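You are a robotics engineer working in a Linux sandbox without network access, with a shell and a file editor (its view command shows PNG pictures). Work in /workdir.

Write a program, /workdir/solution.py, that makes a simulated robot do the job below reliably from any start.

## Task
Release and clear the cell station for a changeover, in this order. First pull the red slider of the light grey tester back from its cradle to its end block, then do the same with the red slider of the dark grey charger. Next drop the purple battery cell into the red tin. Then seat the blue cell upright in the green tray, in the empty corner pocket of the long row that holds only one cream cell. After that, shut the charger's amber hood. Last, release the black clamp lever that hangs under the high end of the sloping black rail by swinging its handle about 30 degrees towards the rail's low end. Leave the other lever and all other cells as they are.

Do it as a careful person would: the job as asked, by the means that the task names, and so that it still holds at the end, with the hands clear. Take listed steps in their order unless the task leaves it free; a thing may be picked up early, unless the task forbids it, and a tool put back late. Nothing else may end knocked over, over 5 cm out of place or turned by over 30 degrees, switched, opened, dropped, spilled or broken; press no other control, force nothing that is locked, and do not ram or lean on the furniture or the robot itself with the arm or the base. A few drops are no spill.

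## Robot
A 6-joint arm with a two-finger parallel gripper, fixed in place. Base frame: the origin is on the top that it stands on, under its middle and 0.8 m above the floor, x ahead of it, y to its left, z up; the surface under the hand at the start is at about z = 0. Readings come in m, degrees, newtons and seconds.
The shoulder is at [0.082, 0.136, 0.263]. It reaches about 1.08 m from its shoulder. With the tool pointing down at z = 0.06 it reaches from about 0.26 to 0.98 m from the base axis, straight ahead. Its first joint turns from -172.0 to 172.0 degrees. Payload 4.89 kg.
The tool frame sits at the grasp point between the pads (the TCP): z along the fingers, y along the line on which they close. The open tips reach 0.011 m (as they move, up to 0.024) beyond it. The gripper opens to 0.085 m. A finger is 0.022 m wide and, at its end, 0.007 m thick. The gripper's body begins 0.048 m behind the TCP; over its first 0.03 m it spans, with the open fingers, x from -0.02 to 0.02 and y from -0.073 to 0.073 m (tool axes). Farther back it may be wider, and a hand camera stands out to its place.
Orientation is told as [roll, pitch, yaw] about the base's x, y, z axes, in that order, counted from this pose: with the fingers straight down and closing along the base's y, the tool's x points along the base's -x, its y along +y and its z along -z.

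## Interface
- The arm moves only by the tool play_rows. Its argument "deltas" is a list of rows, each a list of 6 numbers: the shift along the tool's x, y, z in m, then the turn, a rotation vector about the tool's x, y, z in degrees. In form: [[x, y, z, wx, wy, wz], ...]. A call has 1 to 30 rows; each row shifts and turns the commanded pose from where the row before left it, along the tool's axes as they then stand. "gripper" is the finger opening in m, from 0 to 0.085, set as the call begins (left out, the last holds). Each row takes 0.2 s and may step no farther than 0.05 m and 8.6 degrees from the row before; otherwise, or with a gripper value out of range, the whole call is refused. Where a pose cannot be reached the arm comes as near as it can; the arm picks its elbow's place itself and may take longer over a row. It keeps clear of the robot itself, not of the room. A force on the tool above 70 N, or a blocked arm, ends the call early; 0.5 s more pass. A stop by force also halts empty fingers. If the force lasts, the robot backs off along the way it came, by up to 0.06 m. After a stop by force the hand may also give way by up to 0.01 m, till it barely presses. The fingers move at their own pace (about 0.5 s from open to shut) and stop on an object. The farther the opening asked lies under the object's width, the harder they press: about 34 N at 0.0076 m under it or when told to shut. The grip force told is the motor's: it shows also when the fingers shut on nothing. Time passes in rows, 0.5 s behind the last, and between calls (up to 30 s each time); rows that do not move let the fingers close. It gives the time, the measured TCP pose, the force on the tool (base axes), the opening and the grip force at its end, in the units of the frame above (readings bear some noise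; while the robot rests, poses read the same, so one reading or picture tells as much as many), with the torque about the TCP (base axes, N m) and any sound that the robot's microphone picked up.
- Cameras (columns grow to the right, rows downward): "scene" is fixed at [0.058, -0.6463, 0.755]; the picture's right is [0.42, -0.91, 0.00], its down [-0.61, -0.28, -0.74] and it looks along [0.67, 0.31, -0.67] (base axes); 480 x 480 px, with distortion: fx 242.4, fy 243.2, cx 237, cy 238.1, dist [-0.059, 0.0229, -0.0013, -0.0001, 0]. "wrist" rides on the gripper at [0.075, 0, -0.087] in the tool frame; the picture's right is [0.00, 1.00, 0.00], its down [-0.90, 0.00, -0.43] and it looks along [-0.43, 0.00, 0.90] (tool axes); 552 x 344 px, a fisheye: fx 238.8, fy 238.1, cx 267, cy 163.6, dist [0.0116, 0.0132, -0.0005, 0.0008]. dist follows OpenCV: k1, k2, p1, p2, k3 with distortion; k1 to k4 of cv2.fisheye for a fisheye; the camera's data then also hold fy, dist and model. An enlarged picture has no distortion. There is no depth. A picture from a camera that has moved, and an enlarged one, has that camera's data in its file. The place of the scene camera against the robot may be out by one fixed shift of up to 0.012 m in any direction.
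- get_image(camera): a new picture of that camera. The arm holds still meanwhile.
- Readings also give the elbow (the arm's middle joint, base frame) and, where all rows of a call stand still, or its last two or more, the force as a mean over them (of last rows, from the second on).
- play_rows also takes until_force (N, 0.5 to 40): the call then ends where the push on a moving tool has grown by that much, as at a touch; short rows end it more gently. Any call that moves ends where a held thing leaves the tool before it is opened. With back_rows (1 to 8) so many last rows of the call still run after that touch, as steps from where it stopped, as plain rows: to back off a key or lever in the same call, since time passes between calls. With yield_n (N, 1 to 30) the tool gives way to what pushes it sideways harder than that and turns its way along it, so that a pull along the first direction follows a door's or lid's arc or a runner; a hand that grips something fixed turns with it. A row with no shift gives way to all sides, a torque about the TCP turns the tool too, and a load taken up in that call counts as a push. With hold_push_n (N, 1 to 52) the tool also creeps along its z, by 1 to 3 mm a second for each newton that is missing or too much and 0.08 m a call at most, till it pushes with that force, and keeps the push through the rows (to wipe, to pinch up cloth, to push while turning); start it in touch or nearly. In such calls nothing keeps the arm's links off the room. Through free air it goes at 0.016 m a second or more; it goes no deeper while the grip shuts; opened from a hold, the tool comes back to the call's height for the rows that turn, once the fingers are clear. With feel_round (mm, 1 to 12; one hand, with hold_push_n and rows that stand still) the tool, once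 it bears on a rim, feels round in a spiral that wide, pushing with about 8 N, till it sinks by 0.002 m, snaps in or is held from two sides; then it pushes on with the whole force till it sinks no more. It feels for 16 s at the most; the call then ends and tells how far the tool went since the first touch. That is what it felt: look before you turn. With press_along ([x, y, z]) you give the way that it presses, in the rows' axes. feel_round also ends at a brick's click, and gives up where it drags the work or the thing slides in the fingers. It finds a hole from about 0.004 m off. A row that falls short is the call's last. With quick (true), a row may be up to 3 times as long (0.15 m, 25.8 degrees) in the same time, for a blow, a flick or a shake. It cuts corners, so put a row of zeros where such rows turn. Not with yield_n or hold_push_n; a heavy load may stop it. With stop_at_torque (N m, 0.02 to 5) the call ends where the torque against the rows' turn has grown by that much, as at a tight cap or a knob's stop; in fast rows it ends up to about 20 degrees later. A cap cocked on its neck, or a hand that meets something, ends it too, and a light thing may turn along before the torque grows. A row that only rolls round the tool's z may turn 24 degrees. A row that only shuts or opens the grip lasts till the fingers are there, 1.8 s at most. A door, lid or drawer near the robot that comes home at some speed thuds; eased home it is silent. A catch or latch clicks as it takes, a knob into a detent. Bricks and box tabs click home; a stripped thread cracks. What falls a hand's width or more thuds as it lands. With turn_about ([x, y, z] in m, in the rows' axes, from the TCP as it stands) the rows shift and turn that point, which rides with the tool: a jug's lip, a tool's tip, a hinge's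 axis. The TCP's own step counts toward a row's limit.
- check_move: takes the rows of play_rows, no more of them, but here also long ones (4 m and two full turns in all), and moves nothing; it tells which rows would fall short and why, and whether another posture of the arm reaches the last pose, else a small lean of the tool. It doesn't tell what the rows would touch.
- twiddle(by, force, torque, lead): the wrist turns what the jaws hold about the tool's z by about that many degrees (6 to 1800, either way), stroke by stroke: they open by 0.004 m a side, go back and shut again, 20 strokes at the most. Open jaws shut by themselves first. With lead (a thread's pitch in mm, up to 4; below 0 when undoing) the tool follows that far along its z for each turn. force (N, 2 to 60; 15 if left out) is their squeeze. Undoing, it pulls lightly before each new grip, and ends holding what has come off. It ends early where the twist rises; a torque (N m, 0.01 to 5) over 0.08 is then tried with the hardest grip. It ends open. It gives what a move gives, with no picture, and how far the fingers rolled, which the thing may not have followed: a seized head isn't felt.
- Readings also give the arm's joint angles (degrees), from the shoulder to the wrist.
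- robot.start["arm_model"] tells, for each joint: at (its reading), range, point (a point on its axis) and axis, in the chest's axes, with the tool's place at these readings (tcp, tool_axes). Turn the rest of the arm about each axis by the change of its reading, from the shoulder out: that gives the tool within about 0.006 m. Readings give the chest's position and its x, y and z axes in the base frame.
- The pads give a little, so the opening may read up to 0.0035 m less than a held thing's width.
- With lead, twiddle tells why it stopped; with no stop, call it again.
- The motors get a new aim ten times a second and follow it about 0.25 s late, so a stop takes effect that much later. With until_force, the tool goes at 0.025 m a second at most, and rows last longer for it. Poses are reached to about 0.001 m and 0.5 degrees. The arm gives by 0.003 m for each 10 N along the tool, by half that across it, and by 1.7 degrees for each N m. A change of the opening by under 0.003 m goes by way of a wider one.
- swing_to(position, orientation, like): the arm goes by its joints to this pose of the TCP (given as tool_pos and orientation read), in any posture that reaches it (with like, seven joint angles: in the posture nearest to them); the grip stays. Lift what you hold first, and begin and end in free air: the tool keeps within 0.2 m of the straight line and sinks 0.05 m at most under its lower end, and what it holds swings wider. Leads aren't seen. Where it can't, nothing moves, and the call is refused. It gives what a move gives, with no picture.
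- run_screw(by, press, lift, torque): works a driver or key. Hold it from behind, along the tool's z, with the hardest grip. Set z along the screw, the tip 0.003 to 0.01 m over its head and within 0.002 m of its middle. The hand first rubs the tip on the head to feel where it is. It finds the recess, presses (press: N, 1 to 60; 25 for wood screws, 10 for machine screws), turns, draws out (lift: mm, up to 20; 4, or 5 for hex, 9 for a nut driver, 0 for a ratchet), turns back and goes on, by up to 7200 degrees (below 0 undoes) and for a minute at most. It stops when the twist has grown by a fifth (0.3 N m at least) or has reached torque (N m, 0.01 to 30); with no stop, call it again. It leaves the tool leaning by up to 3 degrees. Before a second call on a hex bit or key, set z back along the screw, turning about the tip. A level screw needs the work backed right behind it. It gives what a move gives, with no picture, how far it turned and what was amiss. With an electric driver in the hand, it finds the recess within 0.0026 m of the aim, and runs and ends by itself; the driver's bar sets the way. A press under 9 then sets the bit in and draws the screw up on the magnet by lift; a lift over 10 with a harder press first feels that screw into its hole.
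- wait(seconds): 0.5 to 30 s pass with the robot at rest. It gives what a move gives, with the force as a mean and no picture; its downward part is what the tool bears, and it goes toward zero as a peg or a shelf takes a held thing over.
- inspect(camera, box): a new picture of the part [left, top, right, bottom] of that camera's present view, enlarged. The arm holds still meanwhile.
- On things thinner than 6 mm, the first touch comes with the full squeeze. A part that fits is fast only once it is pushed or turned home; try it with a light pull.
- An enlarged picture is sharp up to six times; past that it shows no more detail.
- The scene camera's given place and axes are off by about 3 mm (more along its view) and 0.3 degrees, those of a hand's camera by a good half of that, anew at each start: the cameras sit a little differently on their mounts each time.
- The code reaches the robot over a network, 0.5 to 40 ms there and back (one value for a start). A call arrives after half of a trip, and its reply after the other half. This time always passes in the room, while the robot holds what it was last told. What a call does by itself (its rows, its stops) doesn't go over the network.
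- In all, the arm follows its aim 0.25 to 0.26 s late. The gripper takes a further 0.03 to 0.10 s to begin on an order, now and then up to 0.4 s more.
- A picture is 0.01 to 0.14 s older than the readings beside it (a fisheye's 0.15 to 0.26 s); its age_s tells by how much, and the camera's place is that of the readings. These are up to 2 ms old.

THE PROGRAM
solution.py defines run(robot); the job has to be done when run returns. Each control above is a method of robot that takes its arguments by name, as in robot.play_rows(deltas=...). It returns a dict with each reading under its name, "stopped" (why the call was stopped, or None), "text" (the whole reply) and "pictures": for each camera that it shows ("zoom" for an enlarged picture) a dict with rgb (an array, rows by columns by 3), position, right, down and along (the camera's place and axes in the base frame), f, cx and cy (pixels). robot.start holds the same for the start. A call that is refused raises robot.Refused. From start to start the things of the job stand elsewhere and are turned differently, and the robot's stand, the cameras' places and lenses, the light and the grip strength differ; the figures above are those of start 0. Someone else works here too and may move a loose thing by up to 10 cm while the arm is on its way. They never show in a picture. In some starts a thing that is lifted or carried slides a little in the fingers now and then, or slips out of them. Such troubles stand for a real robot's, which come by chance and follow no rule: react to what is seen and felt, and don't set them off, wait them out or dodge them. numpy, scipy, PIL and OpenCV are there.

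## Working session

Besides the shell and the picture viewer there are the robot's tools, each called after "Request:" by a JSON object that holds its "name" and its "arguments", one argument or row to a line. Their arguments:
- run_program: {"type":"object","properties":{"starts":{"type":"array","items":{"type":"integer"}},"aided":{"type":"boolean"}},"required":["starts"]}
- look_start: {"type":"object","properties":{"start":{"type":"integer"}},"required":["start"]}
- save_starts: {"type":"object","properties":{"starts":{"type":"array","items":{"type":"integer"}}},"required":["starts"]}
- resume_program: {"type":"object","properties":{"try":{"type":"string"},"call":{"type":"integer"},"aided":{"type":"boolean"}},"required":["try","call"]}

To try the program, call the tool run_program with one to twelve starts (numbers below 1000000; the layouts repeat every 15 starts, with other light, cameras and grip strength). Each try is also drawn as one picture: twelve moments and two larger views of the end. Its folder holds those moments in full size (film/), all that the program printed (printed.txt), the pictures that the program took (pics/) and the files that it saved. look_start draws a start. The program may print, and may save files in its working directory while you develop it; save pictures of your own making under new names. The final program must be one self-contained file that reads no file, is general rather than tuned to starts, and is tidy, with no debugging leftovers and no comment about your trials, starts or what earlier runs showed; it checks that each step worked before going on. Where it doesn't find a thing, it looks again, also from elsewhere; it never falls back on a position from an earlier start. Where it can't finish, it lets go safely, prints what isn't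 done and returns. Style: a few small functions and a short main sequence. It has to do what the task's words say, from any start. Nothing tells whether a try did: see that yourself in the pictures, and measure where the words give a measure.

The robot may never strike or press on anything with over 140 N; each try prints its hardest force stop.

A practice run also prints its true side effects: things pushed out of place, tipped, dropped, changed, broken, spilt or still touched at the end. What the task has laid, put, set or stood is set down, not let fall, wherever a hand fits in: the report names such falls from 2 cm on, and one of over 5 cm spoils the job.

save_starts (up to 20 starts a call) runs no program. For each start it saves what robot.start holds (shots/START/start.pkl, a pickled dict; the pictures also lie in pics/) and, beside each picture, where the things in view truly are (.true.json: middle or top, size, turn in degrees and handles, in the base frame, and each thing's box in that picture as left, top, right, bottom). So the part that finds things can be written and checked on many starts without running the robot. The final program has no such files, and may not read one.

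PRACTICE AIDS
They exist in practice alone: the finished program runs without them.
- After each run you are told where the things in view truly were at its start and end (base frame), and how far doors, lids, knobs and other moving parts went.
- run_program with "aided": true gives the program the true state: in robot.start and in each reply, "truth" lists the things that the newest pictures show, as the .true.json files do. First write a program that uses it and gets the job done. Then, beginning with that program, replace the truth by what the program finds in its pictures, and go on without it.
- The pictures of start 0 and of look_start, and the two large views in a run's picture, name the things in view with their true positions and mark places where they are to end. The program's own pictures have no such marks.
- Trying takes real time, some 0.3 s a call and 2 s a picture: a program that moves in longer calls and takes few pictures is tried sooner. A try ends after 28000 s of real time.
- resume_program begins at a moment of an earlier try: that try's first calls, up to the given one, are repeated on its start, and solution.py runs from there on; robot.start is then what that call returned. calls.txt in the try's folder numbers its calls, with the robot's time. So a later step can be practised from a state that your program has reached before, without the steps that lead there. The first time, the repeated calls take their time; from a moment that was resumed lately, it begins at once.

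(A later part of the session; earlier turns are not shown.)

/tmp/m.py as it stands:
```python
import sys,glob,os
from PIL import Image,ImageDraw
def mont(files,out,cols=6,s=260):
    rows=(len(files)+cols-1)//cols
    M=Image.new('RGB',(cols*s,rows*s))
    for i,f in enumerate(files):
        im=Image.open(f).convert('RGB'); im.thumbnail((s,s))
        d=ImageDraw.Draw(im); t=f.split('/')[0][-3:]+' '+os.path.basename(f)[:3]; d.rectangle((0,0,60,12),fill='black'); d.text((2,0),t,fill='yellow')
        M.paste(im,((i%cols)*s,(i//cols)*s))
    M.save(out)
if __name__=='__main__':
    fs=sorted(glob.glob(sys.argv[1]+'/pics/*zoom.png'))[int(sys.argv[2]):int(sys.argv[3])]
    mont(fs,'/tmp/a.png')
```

Request:
{"name": "run_program", "arguments": {
  "starts": [330,331,332,333,334,335,336,337]
}}

```text
start 330: the program ran to its end; ended at 213 s after 147 calls; force stops 0; side effects: none; picture: runs/048_start330/film.png
truly, at the start (base frame, m): red tester probe middle [0.707, -0.328, 0.056], slid to 0.013 (shut 0.0, open 0.013); red charger probe middle [0.416, -0.332, 0.056], slid to 0.013 (shut 0.0, open 0.013); purple returned cell middle [0.864, -0.483, 0.035], turned -2.0 degrees; red reject tin middle [0.761, -0.045, 0.048], turned 154.0 degrees; blue returned cell middle [0.55, -0.435, 0.035], turned 0.0 degrees; green finished tray pocket one top [0.821, -0.317, 0.003], turned 0.0 degrees; amber charger hood middle [0.377, -0.268, 0.093], turned to 80.0 degrees (shut 0.0, open 80.0); left black clamp lever middle [1.014, -0.05, 0.209], turned to -0.0 degrees (shut 0.0, open 32.0); orange charge button middle [0.498, -0.33, 0.045], slid to -0.0 (shut 0.0, open 0.003)
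truly, at the end (base frame, m): red tester probe middle [0.72, -0.328, 0.056], slid to 0.0 (shut 0.0, open 0.013); red charger probe middle [0.429, -0.332, 0.056], slid to 0.0 (shut 0.0, open 0.013); purple returned cell middle [0.759, -0.056, 0.039], turned 49.0 degrees; red reject tin middle [0.761, -0.049, 0.048], turned 155.0 degrees; blue returned cell middle [0.822, -0.317, 0.038], turned 22.0 degrees; green finished tray pocket one top [0.821, -0.317, 0.003], turned 0.0 degrees; amber charger hood middle [0.377, -0.332, 0.073], turned to -0.0 degrees (shut 0.0, open 80.0); left black clamp lever middle [1.025, -0.05, 0.213], turned to 32.0 degrees (shut 0.0, open 32.0); new cell middle [0.933, -0.258, 0.038], turned -141.0 degrees; new cell middle [0.971, -0.258, 0.038], turned 136.0 degrees; new cell middle [0.933, -0.296, 0.038], turned -20.0 degrees; new cell middle [0.971, -0.296, 0.038], turned -176.0 degrees; labelled cell middle [0.859, -0.203, 0.038], turned -46.0 degrees; labelled cell middle [0.859, -0.241, 0.038], turned -71.0 degrees; new cell middle [1.009, -0.296, 0.038], turned -9.0 degrees; black infeed tray middle [0.99, -0.277, 0.013], turned 0.0 degrees
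truly, parts that move: red tester probe slides from 0 (shut) to 13 (open) mm: 13 at the start, 0 to 13 on the way, 0 at the end; red charger probe slides from 0 (shut) to 13 (open) mm: 13 at the start, 0 to 13 on the way, 0 at the end; amber charger hood turns from 0 (shut) to 80 (open) degrees: 80 at the start, -0 to 80 on the way, -0 at the end; left black clamp lever turns from 0 (shut) to 32 (open) degrees: -0 at the start, -0 to 32 on the way, 32 at the end; orange charge button slides from 0 (shut) to 3 (open) mm: -0 at the start, -0 to -0 on the way, -0 at the end; charger contact pin slides from 0 (shut) to 4 (open) mm: -0 at the start, -0 to -0 on the way, -0 at the end; black charge dial turns from 0 (shut) to 90 (open) degrees: 0 at the start, 0 to 0 on the way, 0 at the end; green test button slides from 0 (shut) to 3 (open) mm: -0 at the start, -0 to -0 on the way, -0 at the end
All steps are done.

start 331: the program ran to its end; ended at 208 s after 143 calls; force stops 0; side effects: none; picture: runs/048_start331/film.png
truly, at the start (base frame, m): red tester probe middle [0.707, -0.328, 0.056], slid to 0.013 (shut 0.0, open 0.013); red charger probe middle [0.416, -0.332, 0.056], slid to 0.013 (shut 0.0, open 0.013); purple returned cell middle [0.895, -0.39, 0.035], turned 0.0 degrees; red reject tin middle [0.534, 0.027, 0.048], turned -134.0 degrees; blue returned cell middle [0.55, -0.399, 0.035], turned 0.0 degrees; green finished tray pocket one top [0.821, -0.281, 0.003], turned 0.0 degrees; amber charger hood middle [0.377, -0.268, 0.093], turned to 80.0 degrees (shut 0.0, open 80.0); left black clamp lever middle [1.014, -0.05, 0.209], turned to -0.0 degrees (shut 0.0, open 32.0)
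truly, at the end (base frame, m): red tester probe middle [0.72, -0.328, 0.056], slid to 0.0 (shut 0.0, open 0.013); red charger probe middle [0.429, -0.332, 0.056], slid to 0.0 (shut 0.0, open 0.013); red reject tin middle [0.536, 0.027, 0.048], turned -133.0 degrees; blue returned cell middle [0.821, -0.281, 0.038], turned 52.0 degrees; green finished tray pocket one top [0.821, -0.281, 0.003], turned 0.0 degrees; amber charger hood middle [0.377, -0.332, 0.073], turned to -0.0 degrees (shut 0.0, open 80.0); left black clamp lever middle [1.025, -0.05, 0.213], turned to 32.0 degrees (shut 0.0, open 32.0); new cell middle [0.933, -0.222, 0.038], turned -141.0 degrees; new cell middle [0.971, -0.222, 0.038], turned 136.0 degrees; new cell middle [0.933, -0.26, 0.038], turned -20.0 degrees; new cell middle [0.971, -0.26, 0.038], turned -176.0 degrees; new cell middle [1.009, -0.26, 0.038], turned -9.0 degrees; labelled cell middle [0.859, -0.205, 0.038], turned -71.0 degrees; labelled cell middle [0.859, -0.167, 0.038], turned -46.0 degrees; new cell middle [1.047, -0.26, 0.038], turned 29.0 degrees; black infeed tray middle [0.99, -0.241, 0.013], turned 0.0 degrees
truly, parts that move: red tester probe slides from 0 (shut) to 13 (open) mm: 13 at the start, 0 to 13 on the way, 0 at the end; red charger probe slides from 0 (shut) to 13 (open) mm: 13 at the start, 0 to 13 on the way, 0 at the end; amber charger hood turns from 0 (shut) to 80 (open) degrees: 80 at the start, -0 to 80 on the way, -0 at the end; left black clamp lever turns from 0 (shut) to 32 (open) degrees: -0 at the start, -0 to 32 on the way, 32 at the end; green test button slides from 0 (shut) to 3 (open) mm: -0 at the start, -0 to -0 on the way, -0 at the end; orange charge button slides from 0 (shut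) to 3 (open) mm: -0 at the start, -0 to -0 on the way, -0 at the end; black charge dial turns from 0 (shut) to 90 (open) degrees: 0 at the start, 0 to 0 on the way, 0 at the end; tester contact pin slides from 0 (shut) to 4 (open) mm: -0 at the start, -0 to -0 on the way, -0 at the end
All steps are done.

start 332: the program ran to its end; ended at 216 s after 147 calls; force stops 0; side effects: none; picture: runs/048_start332/film.png
truly, at the start (base frame, m): red tester probe middle [0.268, -0.732, 0.056], slid to 0.013 (shut 0.0, open 0.013); red charger probe middle [0.06, -0.529, 0.056], slid to 0.013 (shut 0.0, open 0.013); purple returned cell middle [-0.064, -0.746, 0.035], turned -90.0 degrees; red reject tin middle [0.395, -0.517, 0.048], turned -176.0 degrees; blue returned cell middle [0.09, -0.688, 0.035], turned -45.0 degrees; green finished tray pocket one top [0.365, -0.796, 0.003], turned -45.0 degrees; amber charger hood middle [0.077, -0.456, 0.093], turned to 80.0 degrees (shut 0.0, open 80.0); left black clamp lever middle [0.682, -0.752, 0.209], turned to -0.0 degrees (shut 0.0, open 32.0); orange charge button middle [0.119, -0.585, 0.045], slid to -0.0 (shut 0.0, open 0.003); black charge dial middle [0.159, -0.517, 0.049], turned to 0.0 degrees (shut 0.0, open 90.0)
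truly, at the end (base frame, m): red tester probe middle [0.278, -0.741, 0.056], slid to 0.0001 (shut 0.0, open 0.013); purple returned cell middle [0.395, -0.516, 0.039], turned -95.0 degrees; red reject tin middle [0.395, -0.517, 0.048], turned -176.0 degrees; amber charger hood middle [0.032, -0.502, 0.073], turned to -0.0 degrees (shut 0.0, open 80.0); left black clamp lever middle [0.69, -0.76, 0.213], turned to 32.0 degrees (shut 0.0, open 32.0); new cell middle [0.486, -0.833, 0.038], turned 174.0 degrees; new cell middle [0.513, -0.86, 0.038], turned 91.0 degrees; new cell middle [0.459, -0.86, 0.038], turned -65.0 degrees; new cell middle [0.486, -0.887, 0.038], turned 139.0 degrees; labelled cell middle [0.445, -0.769, 0.038], turned -117.0 degrees; labelled cell middle [0.472, -0.742, 0.038], turned -92.0 degrees; new cell middle [0.513, -0.914, 0.038], turned -54.0 degrees; black infeed tray middle [0.513, -0.887, 0.013], turned -45.0 degrees; new cell middle [0.54, -0.941, 0.038], turned -16.0 degrees; labelled cell middle [0.445, -0.715, 0.038], turned 17.0 degrees; green finished tray middle [0.418, -0.769, 0.013], turned -46.0 degrees
truly, parts that move: red tester probe slides from 0 (shut) to 13 (open) mm: 13 at the start, 0.1 to 13 on the way, 0.1 at the end; red charger probe slides from 0 (shut) to 13 (open) mm: 13 at the start, -0 to 13 on the way, -0 at the end; amber charger hood turns from 0 (shut) to 80 (open) degrees: 80 at the start, -0 to 80 on the way, -0 at the end; left black clamp lever turns from 0 (shut) to 32 (open) degrees: -0 at the start, -0 to 32 on the way, 32 at the end; orange charge button slides from 0 (shut) to 3 (open) mm: -0 at the start, -0 to -0 on the way, -0 at the end; black charge dial turns from 0 (shut) to 90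 (open) degrees: 0 at the start, 0 to 0 on the way, 0 at the end; charger contact pin slides from 0 (shut) to 4 (open) mm: -0 at the start, -0 to -0 on the way, -0 at the end; tester contact pin slides from 0 (shut) to 4 (open) mm: -0 at the start, -0 to -0 on the way, -0 at the end
All steps are done.

start 333: the program ran to its end; ended at 205 s after 145 calls; force stops 0; side effects: none; picture: runs/048_start333/film.png
truly, at the start (base frame, m): red tester probe middle [0.328, 0.607, 0.056], slid to 0.013 (shut 0.0, open 0.013); red charger probe middle [0.332, 0.316, 0.056], slid to 0.013 (shut 0.0, open 0.013); purple returned cell middle [0.552, 0.798, 0.035], turned 64.0 degrees; red reject tin middle [0.085, 0.525, 0.048], turned 155.0 degrees; blue returned cell middle [0.408, 0.45, 0.035], turned 90.0 degrees; green finished tray pocket one top [0.29, 0.721, 0.003], turned 90.0 degrees; amber charger hood middle [0.268, 0.277, 0.093], turned to 80.0 degrees (shut 0.0, open 80.0); left black clamp lever middle [0.05, 0.914, 0.209], turned to -0.0 degrees (shut 0.0, open 32.0); labelled cell middle [0.176, 0.721, 0.038], turned 153.0 degrees; labelled cell middle [0.176, 0.759, 0.038], turned 44.0 degrees; green test button middle [0.247, 0.628, 0.045], slid to -0.0 (shut 0.0, open 0.003); labelled cell middle [0.214, 0.759, 0.038], turned 19.0 degrees; battery cell middle [-0.009, 1.014, 0.319], turned -90.0 degrees; green finished tray middle [0.233, 0.74, 0.013], turned 90.0 degrees; battery cell middle [-0.009, 1.035, 0.316], turned 90.0 degrees; new cell middle [0.231, 0.833, 0.038], turned -51.0 degrees
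truly, at the end (base frame, m): purple returned cell middle [0.064, 0.538, 0.015], turned -21.0 degrees; red reject tin middle [0.086, 0.526, 0.048], turned 154.0 degrees; left black clamp lever middle [0.05, 0.925, 0.213], turned to 32.0 degrees (shut 0.0, open 32.0); new cell middle [0.231, 0.833, 0.038], turned -51.0 degrees; new cell middle [0.231, 0.871, 0.038], turned -134.0 degrees; new cell middle [0.269, 0.833, 0.038], turned 70.0 degrees; new cell middle [0.269, 0.871, 0.038], turned -86.0 degrees; new cell middle [0.269, 0.909, 0.038], turned 81.0 degrees; labelled cell middle [0.214, 0.759, 0.038], turned 19.0 degrees; labelled cell middle [0.176, 0.759, 0.038], turned 44.0 degrees; new cell middle [0.269, 0.947, 0.038], turned 119.0 degrees; black infeed tray middle [0.25, 0.89, 0.013], turned 90.0 degrees; labelled cell middle [0.176, 0.721, 0.038], turned 153.0 degrees; green finished tray middle [0.233, 0.74, 0.013], turned 90.0 degrees; white feed button middle [0.333, 1.029, 0.057], slid to -0.0 (shut 0.0, open 0.003); battery cell middle [-0.009, 1.014, 0.319], turned -90.0 degrees
truly, parts that move: red tester probe slides from 0 (shut) to 13 (open) mm: 13 at the start, 0.1 to 13 on the way, 0.1 at the end; red charger probe slides from 0 (shut) to 13 (open) mm: 13 at the start, 0.1 to 13 on the way, 0.1 at the end; amber charger hood turns from 0 (shut) to 80 (open) degrees: 80 at the start, -0 to 80 on the way, -0 at the end; left black clamp lever turns from 0 (shut) to 32 (open) degrees: -0 at the start, -0 to 32 on the way, 32 at the end; green test button slides from 0 (shut) to 3 (open) mm: -0 at the start, -0 to -0 on the way, -0 at the end; tester contact pin slides from 0 (shut) to 4 (open) mm: -0 at the start, -0 to -0 on the way, -0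 at the end; black charge dial turns from 0 (shut) to 90 (open) degrees: 0 at the start, 0 to 0 on the way, 0 at the end; orange charge button slides from 0 (shut) to 3 (open) mm: -0 at the start, -0 to -0 on the way, -0 at the end
All steps are done.

start 334: the program ran to its end; ended at 241 s after 169 calls; force stops 0; side effects: none; picture: runs/048_start334/film.png
truly, at the start (base frame, m): red tester probe middle [0.607, -0.328, 0.056], slid to 0.013 (shut 0.0, open 0.013); red charger probe middle [0.316, -0.332, 0.056], slid to 0.013 (shut 0.0, open 0.013); purple returned cell middle [0.399, -0.47, 0.035], turned -152.0 degrees; red reject tin middle [0.361, -0.111, 0.048], turned 161.0 degrees; blue returned cell middle [0.45, -0.495, 0.035], turned 0.0 degrees; green finished tray pocket one top [0.721, -0.377, 0.003], turned 0.0 degrees; amber charger hood middle [0.277, -0.268, 0.093], turned to 80.0 degrees (shut 0.0, open 80.0); left black clamp lever middle [0.914, -0.05, 0.209], turned to -0.0 degrees (shut 0.0, open 32.0); black charge dial middle [0.378, -0.253, 0.049], turned to 0.0 degrees (shut 0.0, open 90.0); orange charge button middle [0.398, -0.33, 0.045], slid to -0.0 (shut 0.0, open 0.003); green test button middle [0.628, -0.247, 0.045], slid to -0.0 (shut 0.0, open 0.003); charger contact pin middle [0.221, -0.332, 0.054], slid to -0.0 (shut 0.0, open 0.004); labelled cell middle [0.721, -0.263, 0.038], turned 63.0 degrees; labelled cell middle [0.759, -0.263, 0.038], turned -46.0 degrees; labelled cell middle [0.759, -0.301, 0.038], turned -71.0 degrees; green finished tray middle [0.74, -0.32, 0.013], turned 0.0 degrees
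truly, at the end (base frame, m): red tester probe middle [0.62, -0.328, 0.056], slid to 0.0001 (shut 0.0, open 0.013); red charger probe middle [0.329, -0.332, 0.056], slid to 0.0001 (shut 0.0, open 0.013); purple returned cell middle [0.366, -0.093, 0.015], turned -179.0 degrees; red reject tin middle [0.362, -0.107, 0.048], turned 161.0 degrees; green finished tray pocket one top [0.725, -0.375, 0.003], turned -1.0 degrees; amber charger hood middle [0.277, -0.332, 0.073], turned to -0.0 degrees (shut 0.0, open 80.0); left black clamp lever middle [0.925, -0.05, 0.213], turned to 32.0 degrees (shut 0.0, open 32.0); new cell middle [0.871, -0.318, 0.038], turned 136.0 degrees; new cell middle [0.909, -0.356, 0.038], turned -9.0 degrees; black infeed tray middle [0.89, -0.337, 0.013], turned 0.0 degrees; new cell middle [0.947, -0.356, 0.038], turned 29.0 degrees; green finished tray middle [0.745, -0.318, 0.013], turned -1.0 degrees; white feed button middle [1.029, -0.333, 0.057], slid to -0.0 (shut 0.0, open 0.003); battery cell middle [1.014, 0.009, 0.319], turned 180.0 degrees; blue push button middle [1.069, -0.333, 0.057], slid to -0.0 (shut 0.0, open 0.003); battery cell middle [1.035, 0.009, 0.316], turned 0.0 degrees
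truly, parts that move: red tester probe slides from 0 (shut) to 13 (open) mm: 13 at the start, 0.1 to 13 on the way, 0.1 at the end; red charger probe slides from 0 (shut) to 13 (open) mm: 13 at the start, 0.1 to 13 on the way, 0.1 at the end; amber charger hood turns from 0 (shut) to 80 (open) degrees: 80 at the start, -0 to 80 on the way, -0 at the end; left black clamp lever turns from 0 (shut) to 32 (open) degrees: -0 at the start, -0 to 32 on the way, 32 at the end; black charge dial turns from 0 (shut) to 90 (open) degrees: 0 at the start, 0 to 0 on the way, 0 at the end; orange charge button slides from 0 (shut) to 3 (open) mm: -0 at the start, -0 to -0 on the way, -0 at the end; green test button slides from 0 (shut) to 3 (open) mm: -0 at the start, -0 to -0 on the way, -0 at the end; charger contact pin slides from 0 (shut) to 4 (open) mm: -0 at the start, -0 to -0 on the way, -0 at the end
All steps are done.

start 335: the program ran to its end; ended at 210 s after 145 calls; force stops 0; side effects: none; picture: runs/048_start335/film.png
truly, at the start (base frame, m): red tester probe middle [0.707, -0.328, 0.056], slid to 0.013 (shut 0.0, open 0.013); red charger probe middle [0.416, -0.332, 0.056], slid to 0.013 (shut 0.0, open 0.013); purple returned cell middle [0.666, -0.396, 0.035], turned -123.0 degrees; red reject tin middle [0.484, -0.081, 0.048], turned -34.0 degrees; blue returned cell middle [0.55, -0.399, 0.035], turned 0.0 degrees; green finished tray pocket one top [0.821, -0.281, 0.003], turned 0.0 degrees; amber charger hood middle [0.377, -0.268, 0.093], turned to 80.0 degrees (shut 0.0, open 80.0); left black clamp lever middle [1.014, -0.05, 0.209], turned to -0.0 degrees (shut 0.0, open 32.0); black charge dial middle [0.478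, -0.253, 0.049], turned to 0.0 degrees (shut 0.0, open 90.0); orange charge button middle [0.498, -0.33, 0.045], slid to -0.0 (shut 0.0, open 0.003); green test button middle [0.728, -0.247, 0.045], slid to -0.0 (shut 0.0, open 0.003)
truly, at the end (base frame, m): red tester probe middle [0.72, -0.328, 0.056], slid to 0.0006 (shut 0.0, open 0.013); red charger probe middle [0.429, -0.332, 0.056], slid to 0.0002 (shut 0.0, open 0.013); purple returned cell middle [0.483, -0.079, 0.039], turned -123.0 degrees; red reject tin middle [0.484, -0.081, 0.048], turned -34.0 degrees; blue returned cell middle [0.821, -0.281, 0.038], turned 54.0 degrees; green finished tray pocket one top [0.821, -0.281, 0.003], turned 0.0 degrees; amber charger hood middle [0.377, -0.332, 0.073], turned to -0.0 degrees (shut 0.0, open 80.0); left black clamp lever middle [1.025, -0.05, 0.213], turned to 32.0 degrees (shut 0.0, open 32.0); new cell middle [0.933, -0.222, 0.038], turned -141.0 degrees; new cell middle [0.971, -0.222, 0.038], turned 136.0 degrees; new cell middle [0.933, -0.26, 0.038], turned -20.0 degrees; new cell middle [0.971, -0.26, 0.038], turned -176.0 degrees; new cell middle [1.009, -0.26, 0.038], turned -9.0 degrees; labelled cell middle [0.859, -0.205, 0.038], turned -71.0 degrees; labelled cell middle [0.859, -0.167, 0.038], turned -46.0 degrees; new cell middle [1.047, -0.26, 0.038], turned 29.0 degrees
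truly, parts that move: red tester probe slides from 0 (shut) to 13 (open) mm: 13 at the start, 0.6 to 13 on the way, 0.6 at the end; red charger probe slides from 0 (shut) to 13 (open) mm: 13 at the start, 0.2 to 13 on the way, 0.2 at the end; amber charger hood turns from 0 (shut) to 80 (open) degrees: 80 at the start, -0 to 80 on the way, -0 at the end; left black clamp lever turns from 0 (shut) to 32 (open) degrees: -0 at the start, -0 to 32 on the way, 32 at the end; black charge dial turns from 0 (shut) to 90 (open) degrees: 0 at the start, 0 to 0 on the way, 0 at the end; orange charge button slides from 0 (shut) to 3 (open) mm: -0 at the start, -0 to -0 on the way, -0 at the end; green test button slides from 0 (shut) to 3 (open) mm: -0 at the start, -0 to -0 on the way, -0 at the end; charger contact pin slides from 0 (shut) to 4 (open) mm: -0 at the start, -0 to -0 on the way, -0 at the end
All steps are done.

start 336: the program ran to its end; ended at 211 s after 146 calls; force stops 0; side effects: none; picture: runs/048_start336/film.png
truly, at the start (base frame, m): red tester probe middle [0.268, -0.732, 0.056], slid to 0.013 (shut 0.0, open 0.013); red charger probe middle [0.06, -0.529, 0.056], slid to 0.013 (shut 0.0, open 0.013); purple returned cell middle [-0.026, -0.834, 0.035], turned -85.0 degrees; red reject tin middle [0.35, -0.405, 0.048], turned 125.0 degrees; blue returned cell middle [0.091, -0.687, 0.035], turned -45.0 degrees; green finished tray pocket one top [0.366, -0.795, 0.003], turned -45.0 degrees; amber charger hood middle [0.077, -0.456, 0.093], turned to 80.0 degrees (shut 0.0, open 80.0); left black clamp lever middle [0.682, -0.752, 0.209], turned to -0.0 degrees (shut 0.0, open 32.0)
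truly, at the end (base frame, m): red charger probe middle [0.069, -0.538, 0.056], slid to 0.0 (shut 0.0, open 0.013); purple returned cell middle [0.347, -0.405, 0.015], turned 19.0 degrees; red reject tin middle [0.351, -0.406, 0.048], turned 125.0 degrees; amber charger hood middle [0.032, -0.502, 0.073], turned to -0.0 degrees (shut 0.0, open 80.0); left black clamp lever middle [0.69, -0.76, 0.213], turned to 32.0 degrees (shut 0.0, open 32.0); new cell middle [0.487, -0.833, 0.038], turned 174.0 degrees; new cell middle [0.514, -0.86, 0.038], turned 91.0 degrees; new cell middle [0.46, -0.86, 0.038], turned -65.0 degrees; new cell middle [0.487, -0.887, 0.038], turned 139.0 degrees; new cell middle [0.514, -0.913, 0.038], turned -54.0 degrees; labelled cell middle [0.447, -0.769, 0.038], turned -116.0 degrees; labelled cell middle [0.473, -0.742, 0.038], turned -91.0 degrees; black infeed tray middle [0.514, -0.887, 0.013], turned -45.0 degrees; new cell middle [0.541, -0.94, 0.038], turned -16.0 degrees; labelled cell middle [0.446, -0.715, 0.038], turned 18.0 degrees; green finished tray middle [0.42, -0.769, 0.013], turned -45.0 degrees
truly, parts that move: red tester probe slides from 0 (shut) to 13 (open) mm: 13 at the start, 0.1 to 13 on the way, 0.1 at the end; red charger probe slides from 0 (shut) to 13 (open) mm: 13 at the start, 0 to 13 on the way, 0 at the end; amber charger hood turns from 0 (shut) to 80 (open) degrees: 80 at the start, -0 to 80 on the way, -0 at the end; left black clamp lever turns from 0 (shut) to 32 (open) degrees: -0 at the start, -0 to 32 on the way, 32 at the end; orange charge button slides from 0 (shut) to 3 (open) mm: -0 at the start, -0 to -0 on the way, -0 at the end; tester contact pin slides from 0 (shut) to 4 (open)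 mm: -0 at the start, -0 to -0 on the way, -0 at the end; green test button slides from 0 (shut) to 3 (open) mm: -0 at the start, -0 to -0 on the way, -0 at the end; black charge dial turns from 0 (shut) to 90 (open) degrees: 0 at the start, 0 to 0 on the way, 0 at the end
All steps are done.

start 337: the program ran to its end; ended at 207 s after 154 calls; force stops 0; side effects: none; picture: runs/048_start337/film.png
truly, at the start (base frame, m): red tester probe middle [0.661, 0.197, 0.056], slid to 0.013 (shut 0.0, open 0.013); red charger probe middle [0.458, -0.011, 0.056], slid to 0.013 (shut 0.0, open 0.013); purple returned cell middle [0.753, 0.008, 0.035], turned -95.0 degrees; red reject tin middle [0.226, 0.274, 0.048], turned -128.0 degrees; blue returned cell middle [0.595, 0.041, 0.035], turned 45.0 degrees; green finished tray pocket one top [0.704, 0.316, 0.003], turned 45.0 degrees; amber charger hood middle [0.385, 0.006, 0.093], turned to 80.0 degrees (shut 0.0, open 80.0); left black clamp lever middle [0.682, 0.611, 0.209], turned to -0.0 degrees (shut 0.0, open 32.0); orange charge button middle [0.515, 0.048, 0.045], slid to -0.0 (shut 0.0, open 0.003); black charge dial middle [0.446, 0.088, 0.049], turned to 0.0 degrees (shut 0.0, open 90.0)
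truly, at the end (base frame, m): red tester probe middle [0.671, 0.206, 0.056], slid to 0.0001 (shut 0.0, open 0.013); red charger probe middle [0.468, -0.002, 0.056], slid to 0.0 (shut 0.0, open 0.013); red reject tin middle [0.225, 0.273, 0.048], turned -128.0 degrees; blue returned cell middle [0.704, 0.316, 0.038], turned 56.0 degrees; green finished tray pocket one top [0.704, 0.316, 0.003], turned 45.0 degrees; amber charger hood middle [0.431, -0.039, 0.073], turned to -0.0 degrees (shut 0.0, open 80.0); left black clamp lever middle [0.689, 0.619, 0.213], turned to 32.0 degrees (shut 0.0, open 32.0); new cell middle [0.741, 0.437, 0.038], turned -96.0 degrees; new cell middle [0.768, 0.464, 0.038], turned -179.0 degrees; new cell middle [0.768, 0.41, 0.038], turned 24.0 degrees; new cell middle [0.795, 0.437, 0.038], turned -131.0 degrees; new cell middle [0.822, 0.464, 0.038], turned 36.0 degrees; labelled cell middle [0.677, 0.397, 0.038], turned -26.0 degrees; labelled cell middle [0.65, 0.423, 0.038], turned -1.0 degrees; new cell middle [0.849, 0.491, 0.038], turned 74.0 degrees; black infeed tray middle [0.795, 0.464, 0.013], turned 45.0 degrees
truly, parts that move: red tester probe slides from 0 (shut) to 13 (open) mm: 13 at the start, 0.1 to 13 on the way, 0.1 at the end; red charger probe slides from 0 (shut) to 13 (open) mm: 13 at the start, 0 to 13 on the way, 0 at the end; amber charger hood turns from 0 (shut) to 80 (open) degrees: 80 at the start, -0 to 80 on the way, -0 at the end; left black clamp lever turns from 0 (shut) to 32 (open) degrees: -0 at the start, -0 to 32 on the way, 32 at the end; orange charge button slides from 0 (shut) to 3 (open) mm: -0 at the start, -0 to -0 on the way, -0 at the end; black charge dial turns from 0 (shut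) to 90 (open) degrees: 0 at the start, 0 to 0 on the way, 0 at the end; green test button slides from 0 (shut) to 3 (open) mm: -0 at the start, -0 to -0 on the way, -0 at the end; top left drawer slides from 0 (shut) to 380 (open) mm: 0 at the start, 0 to 0 on the way, 0 at the end
All steps are done.
```

```bash
cd /workdir/runs; cat /tmp/m2.py; python3 /tmp/m2.py 048; ls -la /tmp/a.png
```

```text
import sys,glob,json,numpy as np,cv2
sys.path.insert(0,'/tmp')
from m import mont
from PIL import Image
out=[]
for d in sorted(glob.glob(sys.argv[1]+'_start*')):
    fs=sorted(glob.glob(d+'/pics/*zoom.png'))
    # last close picture dominated by the red tin; last picture with a big green tray
    tin=tray=None
    for f in fs:
        h,s,v=cv2.split(cv2.cvtColor(np.float32(np.array(Image.open(f).convert('RGB'))/255),cv2.COLOR_RGB2HSV))
        red=(((h<15)|(h>345))&(s>0.4)&(v>0.1)).mean(); gr=((abs(h-135)<25)&(s>0.3)&(v>0.1)).mean()
        if red>0.07: tin=f
        if gr>0.04: tray=f
    out+=[tin,tray]
mont(out,'/tmp/a.png')
-rw-r--r-- 1 agent agent 1247372 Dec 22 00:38 /tmp/a.png
```

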